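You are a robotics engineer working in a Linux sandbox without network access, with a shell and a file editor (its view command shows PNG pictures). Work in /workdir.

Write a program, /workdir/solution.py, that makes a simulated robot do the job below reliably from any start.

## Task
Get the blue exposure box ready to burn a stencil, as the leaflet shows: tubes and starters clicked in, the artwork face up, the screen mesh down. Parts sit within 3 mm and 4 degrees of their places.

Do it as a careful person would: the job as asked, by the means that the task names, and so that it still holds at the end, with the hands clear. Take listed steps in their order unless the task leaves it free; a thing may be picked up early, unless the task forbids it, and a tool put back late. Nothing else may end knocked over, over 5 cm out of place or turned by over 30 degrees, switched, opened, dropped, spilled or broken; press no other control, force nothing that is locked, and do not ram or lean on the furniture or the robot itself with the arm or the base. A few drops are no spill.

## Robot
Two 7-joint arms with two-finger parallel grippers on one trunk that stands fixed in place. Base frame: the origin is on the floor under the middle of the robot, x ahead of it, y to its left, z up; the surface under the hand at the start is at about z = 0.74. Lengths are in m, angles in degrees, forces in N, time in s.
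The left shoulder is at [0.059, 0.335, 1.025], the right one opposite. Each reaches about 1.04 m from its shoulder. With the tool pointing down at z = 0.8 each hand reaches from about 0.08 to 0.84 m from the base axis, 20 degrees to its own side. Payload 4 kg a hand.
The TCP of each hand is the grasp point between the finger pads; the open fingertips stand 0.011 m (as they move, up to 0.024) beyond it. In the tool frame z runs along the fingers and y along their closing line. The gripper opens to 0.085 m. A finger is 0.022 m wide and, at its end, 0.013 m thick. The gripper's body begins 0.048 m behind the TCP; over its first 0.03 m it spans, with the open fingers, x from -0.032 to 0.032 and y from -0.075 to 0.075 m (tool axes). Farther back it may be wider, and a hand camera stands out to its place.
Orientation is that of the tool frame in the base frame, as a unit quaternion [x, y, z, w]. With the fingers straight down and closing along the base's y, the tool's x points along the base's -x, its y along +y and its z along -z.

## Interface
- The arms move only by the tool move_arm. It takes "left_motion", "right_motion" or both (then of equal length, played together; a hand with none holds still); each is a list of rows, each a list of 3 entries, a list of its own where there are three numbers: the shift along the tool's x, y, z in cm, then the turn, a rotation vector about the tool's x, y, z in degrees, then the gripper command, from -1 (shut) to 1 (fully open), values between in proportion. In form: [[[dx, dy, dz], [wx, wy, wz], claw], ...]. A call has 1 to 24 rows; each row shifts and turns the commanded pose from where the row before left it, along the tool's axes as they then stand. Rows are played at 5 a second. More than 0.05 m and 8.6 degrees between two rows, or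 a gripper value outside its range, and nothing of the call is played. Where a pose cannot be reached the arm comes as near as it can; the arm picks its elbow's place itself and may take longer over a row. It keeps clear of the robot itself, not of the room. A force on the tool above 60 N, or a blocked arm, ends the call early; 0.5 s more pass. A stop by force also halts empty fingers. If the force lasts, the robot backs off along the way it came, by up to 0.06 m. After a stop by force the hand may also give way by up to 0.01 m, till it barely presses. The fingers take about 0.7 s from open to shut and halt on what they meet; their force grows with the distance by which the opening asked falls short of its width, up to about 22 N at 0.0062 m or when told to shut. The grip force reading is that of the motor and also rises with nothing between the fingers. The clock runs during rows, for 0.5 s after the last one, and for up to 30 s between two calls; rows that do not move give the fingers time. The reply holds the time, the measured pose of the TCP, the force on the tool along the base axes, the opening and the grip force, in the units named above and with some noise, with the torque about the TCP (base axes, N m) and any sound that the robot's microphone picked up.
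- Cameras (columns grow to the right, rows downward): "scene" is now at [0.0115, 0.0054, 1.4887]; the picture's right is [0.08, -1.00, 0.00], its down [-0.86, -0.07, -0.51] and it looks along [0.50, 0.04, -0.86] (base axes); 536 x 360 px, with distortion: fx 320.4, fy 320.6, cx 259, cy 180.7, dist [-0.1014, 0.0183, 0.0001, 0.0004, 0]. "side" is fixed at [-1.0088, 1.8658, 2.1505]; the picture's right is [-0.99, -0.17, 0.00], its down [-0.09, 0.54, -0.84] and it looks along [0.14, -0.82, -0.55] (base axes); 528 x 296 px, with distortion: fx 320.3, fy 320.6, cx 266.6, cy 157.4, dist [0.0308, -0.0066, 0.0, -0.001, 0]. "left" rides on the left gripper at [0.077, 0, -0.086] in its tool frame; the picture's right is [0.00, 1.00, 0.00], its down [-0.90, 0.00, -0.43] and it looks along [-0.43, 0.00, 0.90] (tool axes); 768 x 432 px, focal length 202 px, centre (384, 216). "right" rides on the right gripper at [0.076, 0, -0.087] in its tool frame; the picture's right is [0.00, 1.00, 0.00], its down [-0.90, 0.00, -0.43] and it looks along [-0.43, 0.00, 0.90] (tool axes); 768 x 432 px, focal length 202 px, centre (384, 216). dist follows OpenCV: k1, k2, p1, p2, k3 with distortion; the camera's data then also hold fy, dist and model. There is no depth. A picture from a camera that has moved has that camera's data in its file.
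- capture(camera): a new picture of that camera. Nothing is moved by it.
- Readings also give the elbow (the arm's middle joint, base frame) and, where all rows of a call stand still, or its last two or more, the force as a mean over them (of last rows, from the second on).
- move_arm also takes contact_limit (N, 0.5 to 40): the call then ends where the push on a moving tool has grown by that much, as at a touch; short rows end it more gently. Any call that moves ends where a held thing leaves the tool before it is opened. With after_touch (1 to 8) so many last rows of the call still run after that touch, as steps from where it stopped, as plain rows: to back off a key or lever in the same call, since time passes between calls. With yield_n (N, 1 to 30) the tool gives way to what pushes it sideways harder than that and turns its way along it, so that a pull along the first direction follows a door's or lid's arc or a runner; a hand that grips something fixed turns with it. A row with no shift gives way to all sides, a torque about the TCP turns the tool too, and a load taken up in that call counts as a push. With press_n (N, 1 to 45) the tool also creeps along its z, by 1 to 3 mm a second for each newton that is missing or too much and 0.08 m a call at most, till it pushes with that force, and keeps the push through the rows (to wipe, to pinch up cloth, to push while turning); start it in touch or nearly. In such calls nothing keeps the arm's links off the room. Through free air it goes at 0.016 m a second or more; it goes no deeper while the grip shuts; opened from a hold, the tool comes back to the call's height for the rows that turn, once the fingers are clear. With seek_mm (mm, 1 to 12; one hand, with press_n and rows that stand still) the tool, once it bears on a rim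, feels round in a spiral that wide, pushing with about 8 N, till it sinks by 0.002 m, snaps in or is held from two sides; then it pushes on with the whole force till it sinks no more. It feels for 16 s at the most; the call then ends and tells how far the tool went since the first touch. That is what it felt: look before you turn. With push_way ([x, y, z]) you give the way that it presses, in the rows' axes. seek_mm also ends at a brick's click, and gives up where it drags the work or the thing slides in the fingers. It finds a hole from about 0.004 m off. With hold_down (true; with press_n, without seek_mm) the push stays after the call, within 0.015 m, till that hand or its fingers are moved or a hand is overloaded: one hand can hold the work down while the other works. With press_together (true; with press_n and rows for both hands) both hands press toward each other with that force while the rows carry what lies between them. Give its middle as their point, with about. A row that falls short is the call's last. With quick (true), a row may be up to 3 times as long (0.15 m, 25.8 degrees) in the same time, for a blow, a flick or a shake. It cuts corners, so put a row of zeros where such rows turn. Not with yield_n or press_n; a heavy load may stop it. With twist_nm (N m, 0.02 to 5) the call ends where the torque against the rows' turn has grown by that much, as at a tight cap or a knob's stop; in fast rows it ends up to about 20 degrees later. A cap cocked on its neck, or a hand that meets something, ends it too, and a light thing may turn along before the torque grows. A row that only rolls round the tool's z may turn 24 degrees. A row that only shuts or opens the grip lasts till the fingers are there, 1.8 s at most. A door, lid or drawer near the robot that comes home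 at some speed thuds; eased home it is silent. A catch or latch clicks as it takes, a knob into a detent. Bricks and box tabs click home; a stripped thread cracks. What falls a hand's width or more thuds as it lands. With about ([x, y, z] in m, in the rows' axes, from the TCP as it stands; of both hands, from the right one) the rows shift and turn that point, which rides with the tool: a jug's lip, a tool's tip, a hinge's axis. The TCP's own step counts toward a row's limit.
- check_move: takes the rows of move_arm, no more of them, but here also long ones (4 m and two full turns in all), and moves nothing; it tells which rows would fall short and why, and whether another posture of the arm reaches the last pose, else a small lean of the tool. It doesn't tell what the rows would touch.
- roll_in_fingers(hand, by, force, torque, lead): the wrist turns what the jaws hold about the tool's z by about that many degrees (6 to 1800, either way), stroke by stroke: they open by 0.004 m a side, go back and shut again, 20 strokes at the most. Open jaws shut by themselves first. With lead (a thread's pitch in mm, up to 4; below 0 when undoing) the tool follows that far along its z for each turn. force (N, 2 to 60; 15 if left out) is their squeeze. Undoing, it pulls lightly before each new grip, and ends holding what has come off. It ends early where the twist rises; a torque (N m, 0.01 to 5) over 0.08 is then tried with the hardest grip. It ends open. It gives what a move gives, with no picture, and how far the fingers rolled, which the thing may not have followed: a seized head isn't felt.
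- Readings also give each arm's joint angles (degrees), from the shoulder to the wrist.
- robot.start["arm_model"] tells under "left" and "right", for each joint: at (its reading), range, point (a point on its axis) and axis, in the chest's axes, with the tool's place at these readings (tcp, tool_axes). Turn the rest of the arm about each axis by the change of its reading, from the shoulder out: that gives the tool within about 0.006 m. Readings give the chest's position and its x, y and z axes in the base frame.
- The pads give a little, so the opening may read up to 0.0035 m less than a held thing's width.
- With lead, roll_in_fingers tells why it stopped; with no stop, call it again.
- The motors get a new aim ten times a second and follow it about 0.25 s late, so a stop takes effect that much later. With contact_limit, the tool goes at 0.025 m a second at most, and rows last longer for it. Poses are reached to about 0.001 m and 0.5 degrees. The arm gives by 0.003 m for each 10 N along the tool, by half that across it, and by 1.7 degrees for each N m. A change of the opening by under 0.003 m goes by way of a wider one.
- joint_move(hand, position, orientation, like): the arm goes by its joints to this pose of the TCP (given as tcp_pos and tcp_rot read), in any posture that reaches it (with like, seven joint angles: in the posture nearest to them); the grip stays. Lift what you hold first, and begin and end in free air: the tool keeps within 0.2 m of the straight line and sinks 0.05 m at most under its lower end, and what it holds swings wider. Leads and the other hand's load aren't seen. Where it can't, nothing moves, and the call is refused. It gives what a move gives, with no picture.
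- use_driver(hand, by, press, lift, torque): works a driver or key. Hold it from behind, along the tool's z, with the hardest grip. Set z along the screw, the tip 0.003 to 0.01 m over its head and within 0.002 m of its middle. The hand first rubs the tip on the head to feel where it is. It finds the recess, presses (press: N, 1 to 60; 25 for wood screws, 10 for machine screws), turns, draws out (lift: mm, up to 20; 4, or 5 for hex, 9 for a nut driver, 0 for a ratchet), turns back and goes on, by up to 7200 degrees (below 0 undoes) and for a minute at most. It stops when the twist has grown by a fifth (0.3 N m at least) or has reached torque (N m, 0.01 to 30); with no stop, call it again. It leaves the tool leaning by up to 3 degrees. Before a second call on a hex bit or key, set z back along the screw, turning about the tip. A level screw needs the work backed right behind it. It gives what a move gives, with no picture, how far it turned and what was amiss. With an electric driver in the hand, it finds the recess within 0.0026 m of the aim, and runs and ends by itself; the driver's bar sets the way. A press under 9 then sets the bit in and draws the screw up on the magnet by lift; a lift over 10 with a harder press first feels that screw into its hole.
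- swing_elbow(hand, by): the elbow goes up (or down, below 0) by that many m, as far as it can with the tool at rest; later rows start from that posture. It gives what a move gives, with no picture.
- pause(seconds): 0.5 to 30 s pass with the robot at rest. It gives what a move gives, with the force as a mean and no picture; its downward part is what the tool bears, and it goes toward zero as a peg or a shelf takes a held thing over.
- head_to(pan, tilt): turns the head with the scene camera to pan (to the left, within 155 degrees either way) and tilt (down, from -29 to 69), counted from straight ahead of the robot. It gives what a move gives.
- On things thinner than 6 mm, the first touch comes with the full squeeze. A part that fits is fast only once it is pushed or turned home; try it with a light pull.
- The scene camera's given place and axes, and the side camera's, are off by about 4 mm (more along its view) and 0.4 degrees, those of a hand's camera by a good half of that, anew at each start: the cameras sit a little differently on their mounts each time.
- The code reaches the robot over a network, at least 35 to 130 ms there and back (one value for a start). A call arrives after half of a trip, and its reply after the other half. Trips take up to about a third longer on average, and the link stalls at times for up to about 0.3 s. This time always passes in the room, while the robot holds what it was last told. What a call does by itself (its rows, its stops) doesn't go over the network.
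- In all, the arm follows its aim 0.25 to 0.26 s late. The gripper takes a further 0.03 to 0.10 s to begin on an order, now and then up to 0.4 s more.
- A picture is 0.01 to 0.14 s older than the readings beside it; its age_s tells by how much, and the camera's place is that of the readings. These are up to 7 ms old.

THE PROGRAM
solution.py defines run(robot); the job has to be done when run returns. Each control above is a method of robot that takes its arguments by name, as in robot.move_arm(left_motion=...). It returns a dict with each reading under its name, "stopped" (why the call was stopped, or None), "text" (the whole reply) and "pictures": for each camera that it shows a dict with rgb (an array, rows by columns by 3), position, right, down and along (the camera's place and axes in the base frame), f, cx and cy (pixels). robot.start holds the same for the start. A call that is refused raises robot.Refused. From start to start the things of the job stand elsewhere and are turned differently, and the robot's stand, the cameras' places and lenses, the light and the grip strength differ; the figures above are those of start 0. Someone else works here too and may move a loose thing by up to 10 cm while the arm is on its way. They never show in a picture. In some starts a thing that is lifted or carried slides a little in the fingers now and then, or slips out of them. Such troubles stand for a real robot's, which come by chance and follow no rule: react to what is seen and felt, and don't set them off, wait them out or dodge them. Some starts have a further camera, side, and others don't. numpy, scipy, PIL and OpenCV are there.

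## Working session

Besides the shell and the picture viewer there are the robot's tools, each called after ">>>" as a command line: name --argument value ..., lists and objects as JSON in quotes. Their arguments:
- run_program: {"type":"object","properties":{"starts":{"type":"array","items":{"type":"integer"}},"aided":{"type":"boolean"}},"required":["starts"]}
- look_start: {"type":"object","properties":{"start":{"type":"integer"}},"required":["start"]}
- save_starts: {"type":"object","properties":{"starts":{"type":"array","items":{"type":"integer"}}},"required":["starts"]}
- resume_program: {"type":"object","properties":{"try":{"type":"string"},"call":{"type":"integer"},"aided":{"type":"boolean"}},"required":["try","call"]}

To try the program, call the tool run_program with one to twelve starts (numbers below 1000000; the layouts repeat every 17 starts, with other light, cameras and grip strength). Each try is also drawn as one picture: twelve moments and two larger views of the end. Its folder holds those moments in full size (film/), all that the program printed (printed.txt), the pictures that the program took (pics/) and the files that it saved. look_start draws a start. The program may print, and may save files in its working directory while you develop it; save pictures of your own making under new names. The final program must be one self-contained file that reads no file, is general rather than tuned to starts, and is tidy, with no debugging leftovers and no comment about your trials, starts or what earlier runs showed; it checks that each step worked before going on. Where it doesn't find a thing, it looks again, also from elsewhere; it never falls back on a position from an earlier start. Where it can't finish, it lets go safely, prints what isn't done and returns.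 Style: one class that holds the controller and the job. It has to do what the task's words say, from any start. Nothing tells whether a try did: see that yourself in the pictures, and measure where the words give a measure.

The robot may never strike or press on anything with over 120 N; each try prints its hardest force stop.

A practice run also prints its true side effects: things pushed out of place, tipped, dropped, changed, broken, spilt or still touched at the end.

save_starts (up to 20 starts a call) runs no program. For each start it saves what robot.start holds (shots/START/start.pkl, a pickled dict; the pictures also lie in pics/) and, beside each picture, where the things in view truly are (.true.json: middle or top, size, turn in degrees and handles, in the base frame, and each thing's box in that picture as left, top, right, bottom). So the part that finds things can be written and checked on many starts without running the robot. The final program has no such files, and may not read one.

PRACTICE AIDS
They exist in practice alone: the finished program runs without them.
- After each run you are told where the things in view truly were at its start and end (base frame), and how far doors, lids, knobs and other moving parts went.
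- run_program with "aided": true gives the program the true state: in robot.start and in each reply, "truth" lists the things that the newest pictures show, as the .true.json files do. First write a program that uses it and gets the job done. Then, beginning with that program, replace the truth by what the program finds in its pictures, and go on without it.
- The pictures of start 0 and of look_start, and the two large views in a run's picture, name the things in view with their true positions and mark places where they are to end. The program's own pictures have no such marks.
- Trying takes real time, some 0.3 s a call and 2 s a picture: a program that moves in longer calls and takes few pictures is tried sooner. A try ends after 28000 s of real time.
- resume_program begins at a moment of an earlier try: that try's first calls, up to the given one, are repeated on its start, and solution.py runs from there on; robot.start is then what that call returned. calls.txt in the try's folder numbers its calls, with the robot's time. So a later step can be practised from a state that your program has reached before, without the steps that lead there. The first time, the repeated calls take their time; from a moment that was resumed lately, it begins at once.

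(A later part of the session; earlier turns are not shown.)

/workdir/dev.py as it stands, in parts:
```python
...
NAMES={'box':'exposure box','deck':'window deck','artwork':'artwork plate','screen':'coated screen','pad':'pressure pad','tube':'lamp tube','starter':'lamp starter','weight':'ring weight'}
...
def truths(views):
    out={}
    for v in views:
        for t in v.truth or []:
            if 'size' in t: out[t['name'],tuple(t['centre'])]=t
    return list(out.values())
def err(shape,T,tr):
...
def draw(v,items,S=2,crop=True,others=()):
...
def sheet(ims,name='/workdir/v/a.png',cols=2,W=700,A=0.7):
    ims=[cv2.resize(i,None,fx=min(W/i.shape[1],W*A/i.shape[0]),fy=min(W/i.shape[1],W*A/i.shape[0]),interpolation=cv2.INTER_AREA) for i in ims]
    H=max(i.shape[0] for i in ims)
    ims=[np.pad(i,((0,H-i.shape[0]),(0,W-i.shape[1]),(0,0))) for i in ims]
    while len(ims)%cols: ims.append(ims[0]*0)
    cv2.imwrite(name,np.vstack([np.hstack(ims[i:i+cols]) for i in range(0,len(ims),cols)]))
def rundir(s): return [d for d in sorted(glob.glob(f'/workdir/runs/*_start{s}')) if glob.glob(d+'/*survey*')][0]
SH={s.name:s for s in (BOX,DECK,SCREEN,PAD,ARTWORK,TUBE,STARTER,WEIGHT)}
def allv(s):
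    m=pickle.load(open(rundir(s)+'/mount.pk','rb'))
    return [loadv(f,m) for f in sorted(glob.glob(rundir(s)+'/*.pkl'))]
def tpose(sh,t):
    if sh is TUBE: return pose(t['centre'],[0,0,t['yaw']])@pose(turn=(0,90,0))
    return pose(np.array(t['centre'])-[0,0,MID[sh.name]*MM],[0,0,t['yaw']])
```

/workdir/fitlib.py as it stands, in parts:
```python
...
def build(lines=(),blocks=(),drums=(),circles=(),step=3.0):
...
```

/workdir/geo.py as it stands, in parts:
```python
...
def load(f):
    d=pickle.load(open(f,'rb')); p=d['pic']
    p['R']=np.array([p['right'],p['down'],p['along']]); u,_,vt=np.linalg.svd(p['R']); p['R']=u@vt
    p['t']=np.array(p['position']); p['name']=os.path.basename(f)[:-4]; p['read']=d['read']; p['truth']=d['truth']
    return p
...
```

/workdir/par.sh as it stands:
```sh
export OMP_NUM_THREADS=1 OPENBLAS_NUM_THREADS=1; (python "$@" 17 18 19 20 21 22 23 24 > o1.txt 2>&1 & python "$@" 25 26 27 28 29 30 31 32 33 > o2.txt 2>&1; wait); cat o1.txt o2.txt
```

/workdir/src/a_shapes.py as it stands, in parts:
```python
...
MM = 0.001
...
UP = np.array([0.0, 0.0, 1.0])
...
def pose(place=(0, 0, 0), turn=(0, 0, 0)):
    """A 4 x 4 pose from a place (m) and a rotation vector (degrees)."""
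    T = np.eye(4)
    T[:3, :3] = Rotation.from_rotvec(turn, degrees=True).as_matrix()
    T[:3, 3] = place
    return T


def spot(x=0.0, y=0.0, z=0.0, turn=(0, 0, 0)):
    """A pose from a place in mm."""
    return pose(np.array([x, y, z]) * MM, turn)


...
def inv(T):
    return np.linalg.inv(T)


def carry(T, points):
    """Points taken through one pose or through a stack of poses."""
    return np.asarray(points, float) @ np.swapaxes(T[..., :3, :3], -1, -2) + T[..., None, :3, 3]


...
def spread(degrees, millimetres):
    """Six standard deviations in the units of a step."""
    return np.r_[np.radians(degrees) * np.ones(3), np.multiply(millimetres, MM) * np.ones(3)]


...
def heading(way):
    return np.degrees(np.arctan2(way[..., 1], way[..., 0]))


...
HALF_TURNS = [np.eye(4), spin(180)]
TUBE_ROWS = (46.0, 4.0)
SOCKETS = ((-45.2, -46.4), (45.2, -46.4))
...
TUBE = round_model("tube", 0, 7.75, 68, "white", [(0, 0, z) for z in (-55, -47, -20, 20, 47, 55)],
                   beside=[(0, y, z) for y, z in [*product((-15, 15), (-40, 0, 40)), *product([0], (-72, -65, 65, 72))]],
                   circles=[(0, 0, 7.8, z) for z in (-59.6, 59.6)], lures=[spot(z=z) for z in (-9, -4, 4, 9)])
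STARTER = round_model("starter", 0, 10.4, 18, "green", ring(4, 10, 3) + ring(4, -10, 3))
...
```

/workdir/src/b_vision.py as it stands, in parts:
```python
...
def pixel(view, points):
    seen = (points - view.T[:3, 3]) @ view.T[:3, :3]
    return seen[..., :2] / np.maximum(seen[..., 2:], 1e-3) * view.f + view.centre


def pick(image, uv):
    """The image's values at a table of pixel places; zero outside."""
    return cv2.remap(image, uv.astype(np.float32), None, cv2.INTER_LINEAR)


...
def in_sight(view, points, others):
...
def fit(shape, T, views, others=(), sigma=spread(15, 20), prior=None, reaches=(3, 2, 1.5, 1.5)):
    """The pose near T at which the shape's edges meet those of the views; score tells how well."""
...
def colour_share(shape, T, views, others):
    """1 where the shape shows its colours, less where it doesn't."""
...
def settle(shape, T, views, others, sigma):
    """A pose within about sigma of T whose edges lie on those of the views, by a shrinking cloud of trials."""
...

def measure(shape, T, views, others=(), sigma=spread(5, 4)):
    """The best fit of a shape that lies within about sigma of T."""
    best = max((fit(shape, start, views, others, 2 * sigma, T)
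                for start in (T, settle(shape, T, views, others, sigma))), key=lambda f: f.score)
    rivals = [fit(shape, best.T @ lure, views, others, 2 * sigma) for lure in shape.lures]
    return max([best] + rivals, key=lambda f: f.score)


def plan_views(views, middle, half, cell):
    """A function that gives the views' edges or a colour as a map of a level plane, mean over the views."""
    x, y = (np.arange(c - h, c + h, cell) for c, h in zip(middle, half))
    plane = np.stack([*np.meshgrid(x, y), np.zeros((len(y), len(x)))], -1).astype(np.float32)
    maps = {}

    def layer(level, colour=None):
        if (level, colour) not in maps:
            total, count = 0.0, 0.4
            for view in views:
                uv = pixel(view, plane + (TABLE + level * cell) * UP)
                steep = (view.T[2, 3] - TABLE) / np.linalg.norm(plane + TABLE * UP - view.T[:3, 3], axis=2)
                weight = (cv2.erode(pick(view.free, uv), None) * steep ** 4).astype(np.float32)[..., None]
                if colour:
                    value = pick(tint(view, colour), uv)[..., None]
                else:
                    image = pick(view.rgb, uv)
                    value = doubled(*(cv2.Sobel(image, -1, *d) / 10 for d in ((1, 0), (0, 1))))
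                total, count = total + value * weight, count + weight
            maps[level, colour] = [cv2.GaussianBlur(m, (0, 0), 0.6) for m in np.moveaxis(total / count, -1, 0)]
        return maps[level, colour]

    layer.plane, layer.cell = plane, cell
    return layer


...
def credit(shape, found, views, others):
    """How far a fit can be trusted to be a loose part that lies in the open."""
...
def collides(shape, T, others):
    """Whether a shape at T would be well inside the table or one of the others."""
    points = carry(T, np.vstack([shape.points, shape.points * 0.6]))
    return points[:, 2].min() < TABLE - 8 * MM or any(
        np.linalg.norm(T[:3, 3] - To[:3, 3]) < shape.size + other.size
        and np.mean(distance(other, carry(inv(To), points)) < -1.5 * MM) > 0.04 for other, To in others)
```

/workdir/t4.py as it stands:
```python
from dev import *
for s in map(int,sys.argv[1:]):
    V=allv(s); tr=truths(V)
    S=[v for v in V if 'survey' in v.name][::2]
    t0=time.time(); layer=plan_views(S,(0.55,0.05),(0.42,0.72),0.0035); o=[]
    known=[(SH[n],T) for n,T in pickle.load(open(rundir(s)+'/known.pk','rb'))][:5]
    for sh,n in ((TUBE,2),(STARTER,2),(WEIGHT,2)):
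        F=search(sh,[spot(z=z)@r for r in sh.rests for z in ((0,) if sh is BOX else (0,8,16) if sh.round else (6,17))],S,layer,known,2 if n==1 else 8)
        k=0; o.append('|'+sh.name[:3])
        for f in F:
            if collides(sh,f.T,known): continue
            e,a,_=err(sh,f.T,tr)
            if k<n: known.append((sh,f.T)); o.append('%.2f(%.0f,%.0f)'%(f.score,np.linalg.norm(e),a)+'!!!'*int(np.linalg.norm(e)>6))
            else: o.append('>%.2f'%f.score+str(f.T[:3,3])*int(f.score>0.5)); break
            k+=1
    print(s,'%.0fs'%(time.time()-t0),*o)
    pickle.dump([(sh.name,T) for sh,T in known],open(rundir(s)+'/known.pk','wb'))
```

```bash
cd /workdir && cat > t6.py <<'E'
from dev import *
ims=[]
for s,name,idx in ((17,'tube',0),(30,'tube',0),(32,'weight',0),(32,'tube',0),(22,'tube',0)):
    V=allv(s); tr=truths(V); S=[v for v in V if 'survey' in v.name][::2]
    known=[(SH[n],T) for n,T in pickle.load(open(rundir(s)+'/known.pk','rb'))]
    sh=SH[name]
    t=max([t for t in tr if t['name']==NAMES[name]],key=lambda t:min(np.linalg.norm(T[:3,3]-t['centre']) for _,T in known))
    T=tpose(sh,t); f=measure(sh,T,S,known[:5]); print(s,t['centre'],t['tilt'],f.score,credit(sh,f,S,known[:5]),err(sh,f.T,tr)[:2],colour_share(sh,f.T,S,known[:5]),collides(sh,f.T,known[:5]))
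    S.sort(key=lambda v:np.linalg.norm(v.T[:3,3]-T[:3,3]))
    for v in S[:3]: ims.append(draw(v,[(sh,f.T)],S=5))
sheet(ims,cols=3,W=450,A=0.7)
E
python t6.py
```

```text
17 [0.56, -0.345, 0.755] 10 0.6579582537773521 0.0 (array([  1.  , -11.06,  -1.98]), np.float64(1.1840333397542935)) 1.0 True
30 [0.415, -0.021, 0.753] 10 0.5768847692073209 0.0 (array([-2.07,  8.7 , -6.17]), np.float64(1.007272798381905)) 1.0 True
32 [0.48, 0.602, 0.75] 0 0.7965997061788851 0.7965997061788851 (array([-0.05,  0.89, -0.42]), np.float64(0.2052733238865949)) 0.9389235 False
32 [0.475, -0.183, 0.76] 3 0.5683712144484642 0.5683712144484642 (array([-1.91,  0.2 , -1.96]), np.float64(0.1306937510580326)) 1.0 False
22 [0.517, -0.091, 0.748] 63 0.5098429852253804 0.4790981198923973 (array([ 0.14,  0.07, -0.12]), np.float64(-0.49472843269137456)) 1.0 False
```

View /workdir/v/a.png

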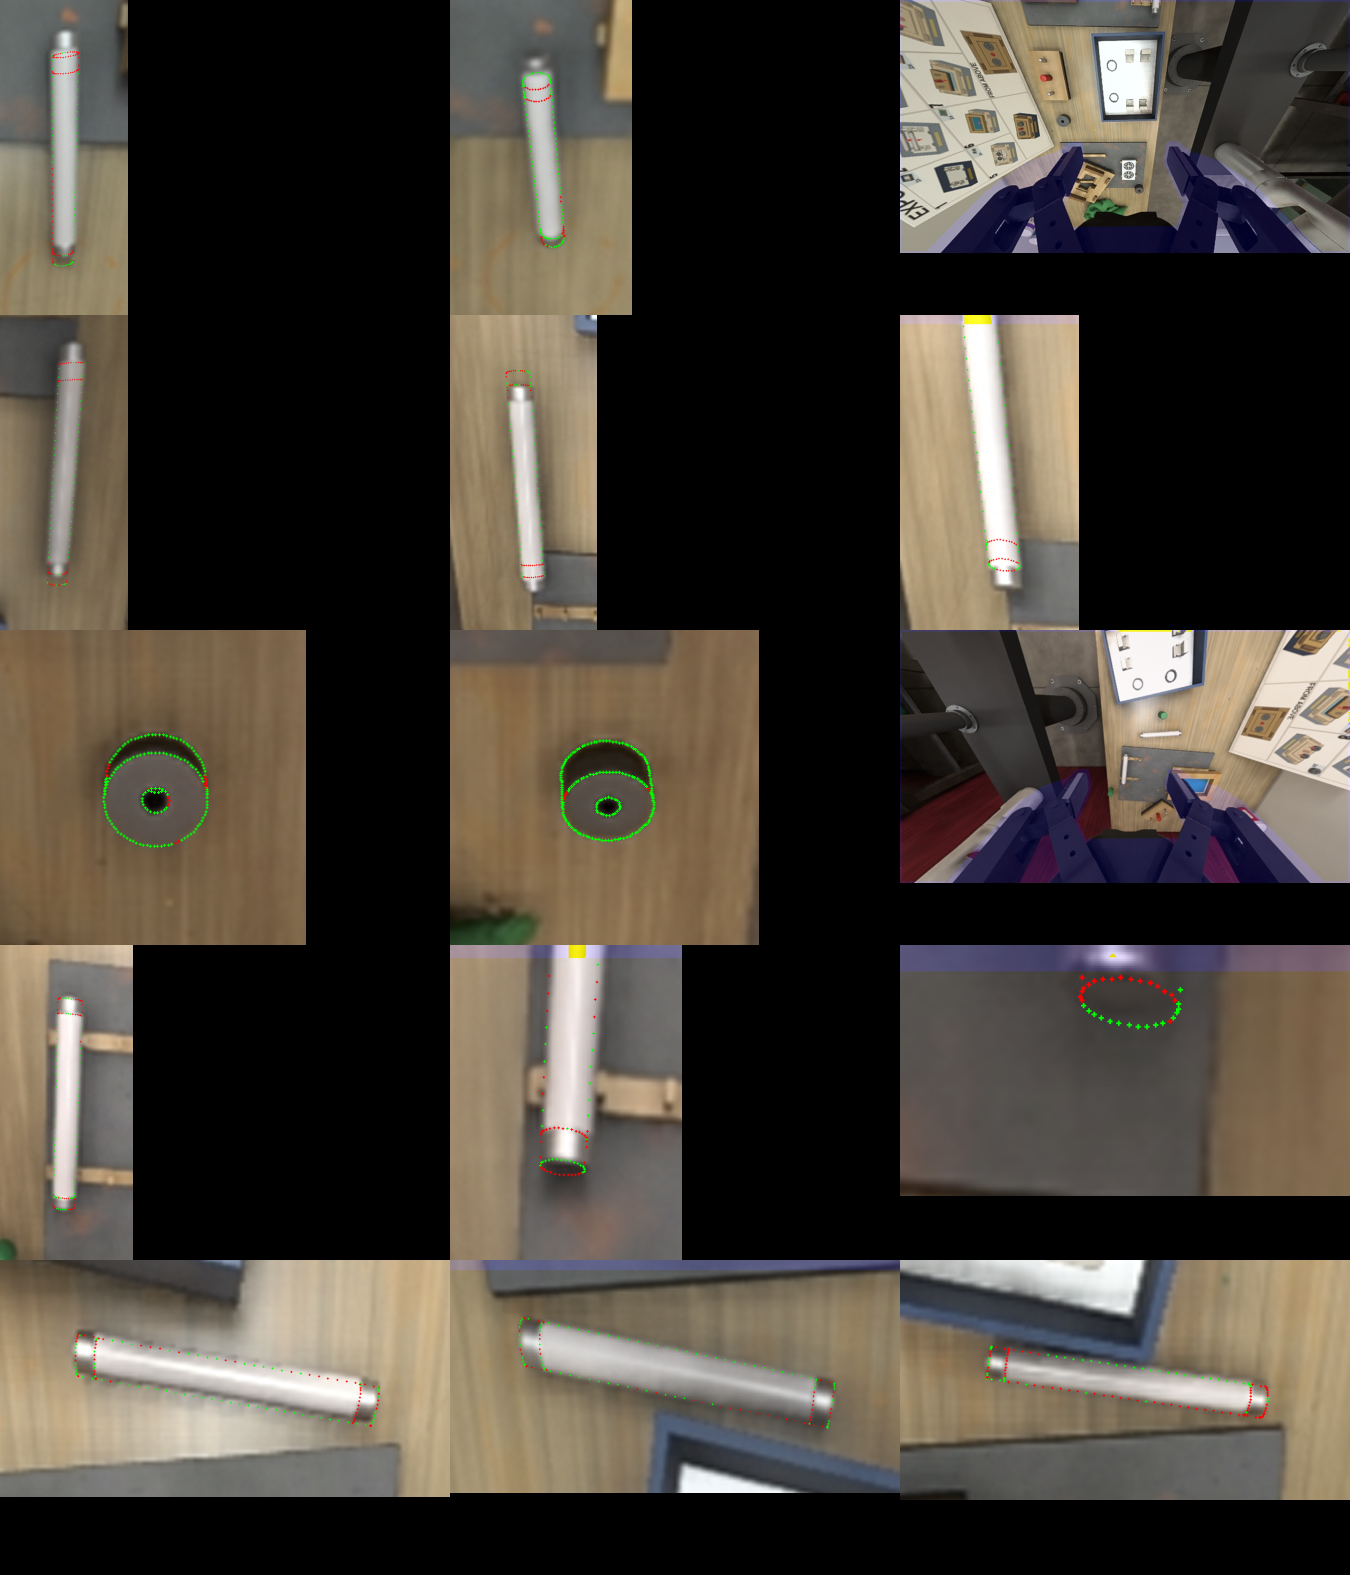

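```bash
cd /workdir && ls runs runs/007_start0 runs/008_start0 | head -120 | tr '\n' ' '; cat t3.py
```

```text
runs: 002_start4 003_start0 004_start0 005_start0 006_start0 007_start0 008_start0 009_start17 009_start18 009_start19 009_start20 009_start21 009_start22 009_start23 009_start24 009_start25 010_start26 010_start27 010_start28 010_start29 010_start30 010_start31 010_start32 010_start33  runs/007_start0: calls.txt film film.png pics printed.txt s1_after.pkl s1_after.png s1_held.pkl s1_held.png s1_near.pkl s1_near.png s2_after.pkl s2_after.png s2_held.pkl s2_held.png s2_near.pkl s2_near.png solution.py t1_after.pkl t1_after.png t1_held.pkl t1_held.png t1_near.pkl t1_near.png  runs/008_start0: art_after.pkl art_after.png art_held.pkl art_held.png art_lift.pkl art_lift.png art_near.pkl art_near.png art_pre.pkl art_pre.png calls.txt deck_after.pkl deck_after.png deck_held.pkl deck_held.png deck_lift.pkl deck_lift.png deck_near.pkl deck_near.png deck_pre.pkl deck_pre.png film film.png pad_after.pkl pad_after.png pad_held.pkl pad_held.png pad_lift.pkl pad_lift.png pad_near.pkl pad_near.png pad_pre.pkl pad_pre.png pics printed.txt screen_after.pkl screen_after.png screen_held.pkl screen_held.png screen_lift.pkl screen_lift.png screen_near.pkl screen_near.png screen_pre.pkl screen_pre.png solution.py w1_after.pkl w1_after.png w1_held.pkl w1_held.png w1_lift.pkl w1_lift.png w1_near.pkl w1_near.png w1_pre.pkl w1_pre.png w2_after.pkl w2_after.png w2_held.pkl w2_held.png w2_lift.pkl w2_lift.png w2_near.pkl w2_near.png w2_pre.pkl w2_pre.png from dev import *
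ims=[]
for s in map(int,sys.argv[2:]):
    V=allv(s); tr=truths(V); S=[v for v in V if 'survey' in v.name][::2]
    for n in sys.argv[1].split(','):
        sh=SH[n]
        for t in tr:
            if t['name']==NAMES[n]:
                T=settle(sh,tpose(sh,t),S,(),spread(6,3)); f=fit(sh,T,S); e,a,_=err(sh,f.T,tr)
                print(s,n,'%.2f'%f.score,'col %.2f'%colour_share(sh,f.T,S,()),f.count,e.round(1),round(a,1),'tilt',t['tilt'])
                v=min(S,key=lambda v:np.linalg.norm(v.T[:3,3]-f.T[:3,3])+(pixel(v,f.T[:3,3])[1]<25)); ims.append(draw(v,[(sh,f.T)],5))
sheet(ims,cols=6,W=280,A=1.1)
```

```bash
cd /workdir && python - <<'E'
import cv2,numpy as np
R=lambda n,d='007':cv2.imread(f'runs/{d}_start0/{n}.png')
ims=[R('t1_near'),R('t1_held'),R('s1_held'),R('w1_held','008'),R('art_held','008'),R('deck_lift','008')]
ims=[cv2.resize(i,(768,432)) for i in ims]
cv2.imwrite('v/a.png',np.vstack([np.hstack(ims[i:i+2]) for i in (0,2,4)]))
import pickle
D=pickle.load(open('runs/007_start0/t1_held.pkl','rb')); print(D.keys())
E
```

```text
dict_keys(['pic', 'truth', 'read'])
```

View /workdir/v/a.png

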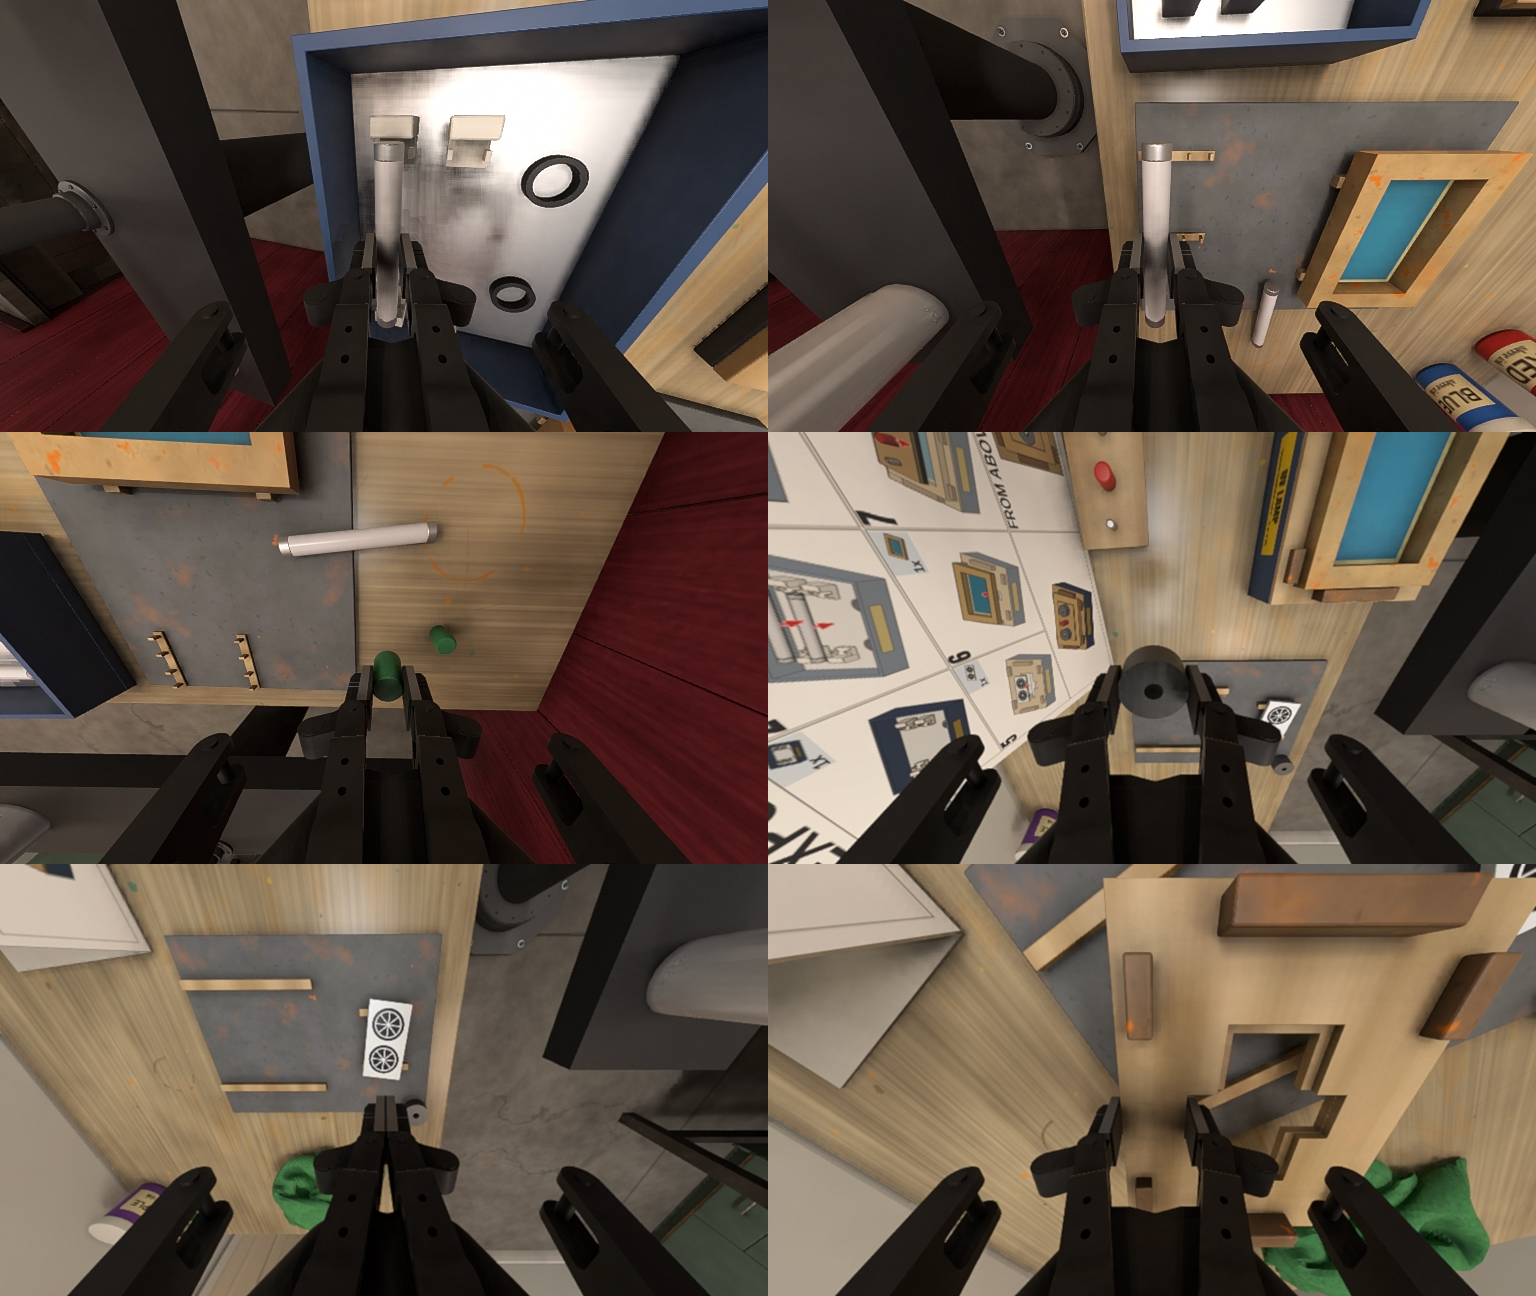

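```bash
cd /workdir && python - <<'E'
p='src/a_shapes.py'; s=open(p).read()
s=s.replace('''circles=[(0, 0, 7.8, z) for z in (-59.6, 59.6)], lures=[spot(z=z) for z in (-9, -4, 4, 9)])''','''circles=[(0, 0, 7.8, z) for z in (-GLASS, GLASS)])''')
s=s.replace("TUBE_ROWS = (46.0, 4.0)","GLASS = 59.6\nTUBE_ROWS = (46.0, 4.0)")
open(p,'w').write(s)
p='src/b_vision.py'; s=open(p).read()
old=s[s.index('def measure('):s.index('def plan_views')]
new='''def centred(T, views, others, reach):
    """A tube's pose slid along its axis, by reach at most, to where its even glass ends at the darker caps."""
    step = 0.25 * MM
    shifts = np.arange(-round(reach / step), round(reach / step) + 1) * step
    inner, outer = 32, 20
    merit = np.zeros(len(shifts))
    for view, end in product(views, (1, -1)):
        facing = np.radians(heading(carry(inv(T), [view.T[:3, 3]])[0]) + np.array([-62, -48, -32, 32, 48, 62]))
        z = end * (GLASS * MM + shifts[0] + step * (np.arange(-inner, len(shifts) + outer - 1) + 0.5))
        lines = carry(T, np.stack(np.broadcast_arrays(
            7.7 * MM * np.cos(facing)[:, None], 7.7 * MM * np.sin(facing)[:, None], z), -1))
        light = np.log(pick(view.rgb, pixel(view, lines)).mean(-1) + 8)
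        light[~in_sight(view, lines.reshape(-1, 3), others).reshape(light.shape)] = np.nan
        runs = np.lib.stride_tricks.sliding_window_view(light, inner + outer, axis=1)
        glass, cap = runs[..., :inner], runs[..., inner:]
        sharpness = np.linalg.norm(np.diff(pixel(view, lines[0, [0, -1]]), axis=0)) / abs(z[-1] - z[0]) * MM
        drop = np.nan_to_num(glass.mean(-1) - cap.mean(-1) - glass.std(-1))
        merit += (drop / (np.abs(drop).max(1, keepdims=True) + 0.25)).sum(0)[::end] * sharpness
    return T @ pose(UP * shifts[merit.argmax()]) if merit.max() > 0 else T


def measure(shape, T, views, others=(), sigma=spread(5, 4)):
    """The best fit of a shape that lies within about sigma of T."""
    best = max((fit(shape, start, views, others, 2 * sigma, T)
                for start in (T, settle(shape, T, views, others, sigma))), key=lambda f: f.score)
    if shape is TUBE:
        return fit(shape, centred(best.T, views, others, 6 * sigma[5]), views, others,
                   np.r_[2 * sigma[:5], 0.1 * MM], reaches=(2, 1.5))
    rivals = [fit(shape, best.T @ lure, views, others, 2 * sigma) for lure in shape.lures]
    return max([best] + rivals, key=lambda f: f.score)


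'''
s=s.replace(old,new); open(p,'w').write(s)
E
sed -i 's/(0.55,0.05),(0.42,0.72)/(0.55,0.05),(0.42,0.72)/; s/((TUBE,2),(STARTER,2),(WEIGHT,2))/((TUBE,2),(STARTER,2),(WEIGHT,2))/' t4.py; sed -i "s/'%.2f(%.0f,%.0f)'%(f.score,np.linalg.norm(e),a)/'%.2f(%.1f,%.0f)'%(f.score,np.linalg.norm(e),a)/; s/2 if n==1 else 8/2 if n==1 else 12/" t4.py; bash par.sh t4.py
```

```text
17 21s |tub 0.60(5.5,1) 0.52(2.2,1) >0.15 |sta 0.82(0.8,7) 0.81(2.2,4) >0.38 |wei 0.90(1.0,1) 0.85(0.7,0) >0.11
18 19s |tub 0.62(1.7,-1) 0.59(0.7,0) >0.23 |sta 0.72(1.7,3) 0.69(0.5,3) >0.39 |wei 0.88(0.9,1) 0.85(2.4,2) >0.38
19 20s |tub 0.65(0.8,-0) 0.40(4.9,0) >0.17 |sta 0.74(1.8,6) 0.69(1.9,3) >0.28 |wei 0.86(1.6,1) 0.82(1.7,1) >0.31
20 23s |tub 0.53(1.9,1) 0.47(1.5,1) >0.16 |sta 0.72(1.4,4) 0.60(0.6,1) >0.35 |wei 0.86(1.8,1) 0.83(0.6,1) >0.34
21 19s |tub 0.56(1.1,1) 0.54(0.5,-1) >0.14 |sta 0.84(0.9,0) 0.80(1.6,3) >0.42 |wei 0.85(1.0,2) 0.84(0.8,-1)
22 18s |tub 0.51(1.5,0) 0.38(13.2,-4)!!! >0.31 |sta 0.79(1.6,4) 0.75(0.6,2) >0.38 |wei 0.82(0.9,2) 0.80(1.6,1) >0.41
23 17s |tub 0.60(5.4,-1) 0.59(2.0,0) >0.30 |sta 0.74(2.8,2) 0.57(3.9,3) >0.39 |wei 0.85(1.9,0) 0.84(2.3,1) >0.39
24 16s |tub 0.61(5.9,-1) 0.53(1.3,-0) >0.36 |sta 0.77(1.7,3) 0.71(1.1,2) >0.29 |wei 0.76(0.4,2) 0.73(0.9,2) >0.49
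25 20s |tub 0.46(0.9,0) 0.45(2.2,1) >0.32 |sta 0.74(3.7,1) 0.67(1.0,3) >0.46 |wei 0.84(0.4,1) 0.77(0.3,3) >0.34
26 22s |tub 0.70(1.3,-0) 0.50(1.6,-0) >0.31 |sta 0.88(2.6,2) 0.73(3.4,1) >0.42 |wei 0.84(2.4,1) 0.83(2.3,3) >0.32
27 23s |tub 0.61(2.0,1) 0.54(0.5,-0) >0.28 |sta 0.83(1.7,5) 0.76(2.0,4) >0.47 |wei 0.82(0.9,1) 0.77(4.0,0) >0.37
28 22s |tub 0.61(2.0,-0) 0.59(1.8,-0) >0.23 |sta 0.81(3.4,1) 0.67(2.4,3) >0.40 |wei 0.83(1.3,1) 0.80(0.9,5) >0.40
29 18s |tub 0.58(2.2,0) 0.49(5.3,-4) >0.35 |sta 0.84(4.6,8) 0.83(2.7,1) >0.45 |wei 0.86(2.2,0) 0.82(2.0,0) >0.37
30 17s |tub 0.56(6.6,-0)!!! 0.48(2.1,0) >0.39 |sta 0.82(2.4,3) 0.81(2.3,2) >0.32 |wei 0.81(0.6,2) 0.78(0.3,1) >0.08
31 17s |tub 0.57(3.7,-0) 0.47(2.3,-0) >0.25 |sta 0.81(1.0,2) 0.78(1.2,2) >0.40 |wei 0.88(1.1,0) 0.88(0.7,0) >0.31
32 17s |tub 0.58(14.4,0)!!! 0.51(0.9,0) >0.32 |sta 0.84(2.8,1) 0.71(2.4,4) >0.36 |wei 0.83(0.7,1) 0.83(0.8,1) >0.32
33 17s |tub 0.64(7.0,0)!!! 0.60(1.9,-1) >0.39 |sta 0.78(1.6,2) 0.75(3.0,2) >0.42 |wei 0.83(1.1,1) 0.77(0.9,3) >0.39
```

```bash
cd /workdir
grep -n "press_n\|seek\|contact_limit" runs/007_start0/solution.py | cut -c1-220 | head -12; grep -i "stop\|heard\|sank\|felt\|seek" runs/007_start0/printed.txt | cut -c1-330 | head -14; python - <<'E'
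import pickle
D=pickle.load(open('runs/007_start0/t1_near.pkl','rb')); print(D['read'].keys()); print(D['read']['text'][:900])
E
```

```text
64:        s.cmd[h]=(q,Q) if s.last['stopped'] or 'press_n' in kw else (c+np.array(d),C)
86:        s.cmd[h]=(q,C) if s.last['stopped'] or 'press_n' in kw else (c+np.array(d),C)
108:        b.rel(h,[0,0,-0.02],contact_limit=3,step=0.002)
112:        b.rel(h,[0,0,0],press_n=20,hold=6,push_way=list(R.inv().apply([0,0,-1])))
126:        b.rel(h,[0,0,-0.02],contact_limit=3,step=0.002)
127:        b.rel(h,[0,0,0],press_n=20,hold=2,seek_mm=3)
rel [0, 0, -0.02] {'contact_limit': 3} -> [0.4279 0.0572 0.7919] F [-0.5, 1.3, -0.8] T [0.06, 0.0, 0.03] gap 0.0157 21.7 heard: snap / stopped in row 9 (right hand): touch
!! [0.5161 0.0138 0.8115] None heard: snap
rel [0, 0, -0.02] {'contact_limit': 3} -> [0.5164 0.0142 0.8058] F [-0.5, -0.7, -0.6] T [0.01, 0.0, 0.0] gap 0.0211 21.9 stopped in row 5 (right hand): touch
rel [0, 0, 0] {'press_n': 20, 'seek_mm': 3} -> [0.5158 0.0138 0.799 ] F [0.0, 0.7, 1.0] T [-0.02, 0.0, -0.01] gap 0.0211 22.1 the right tool went since the first touch: [-0.0005, 0.0001, -0.0008] / heard: snap / stopped in row 3 (right hand): it sank and bears again, or is held from two sides; the commanded pose is now the measu
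rel [0, 0, 0.0008] {} -> [0.5161 0.0141 0.8026] F [-1.1, 0.6, -0.8] T [0.0, 0.02, 0.01] gap 0.0211 21.7 heard: pop
rel [0, 0, -0.02] {'contact_limit': 3} -> [0.5147 0.1039 0.8004] F [1.2, -1.7, -2.3] T [0.06, -0.01, 0.03] gap 0.0209 22.0 heard: snap / stopped in row 8 (right hand): touch
rel [0, 0, 0] {'press_n': 20, 'seek_mm': 3} -> [0.5133 0.103  0.8   ] F [0.2, -0.4, -0.3] T [0.02, -0.06, -0.03] gap 0.0209 21.5 the right tool went since the first touch: [-0.0012, -0.0012, -0.0006] / stopped in row 3 (right hand): it sank and bears again, or is held from two sides; the commanded pose is now the measured one
rel [0, 0, 0.0008] {} -> [0.5131 0.1024 0.8016] F [-0.7, -0.4, 0.0] T [0.02, 0.01, 0.02] gap 0.0209 21.4 heard: pop
dict_keys(['stopped', 'text', 'taken'])
taken
```

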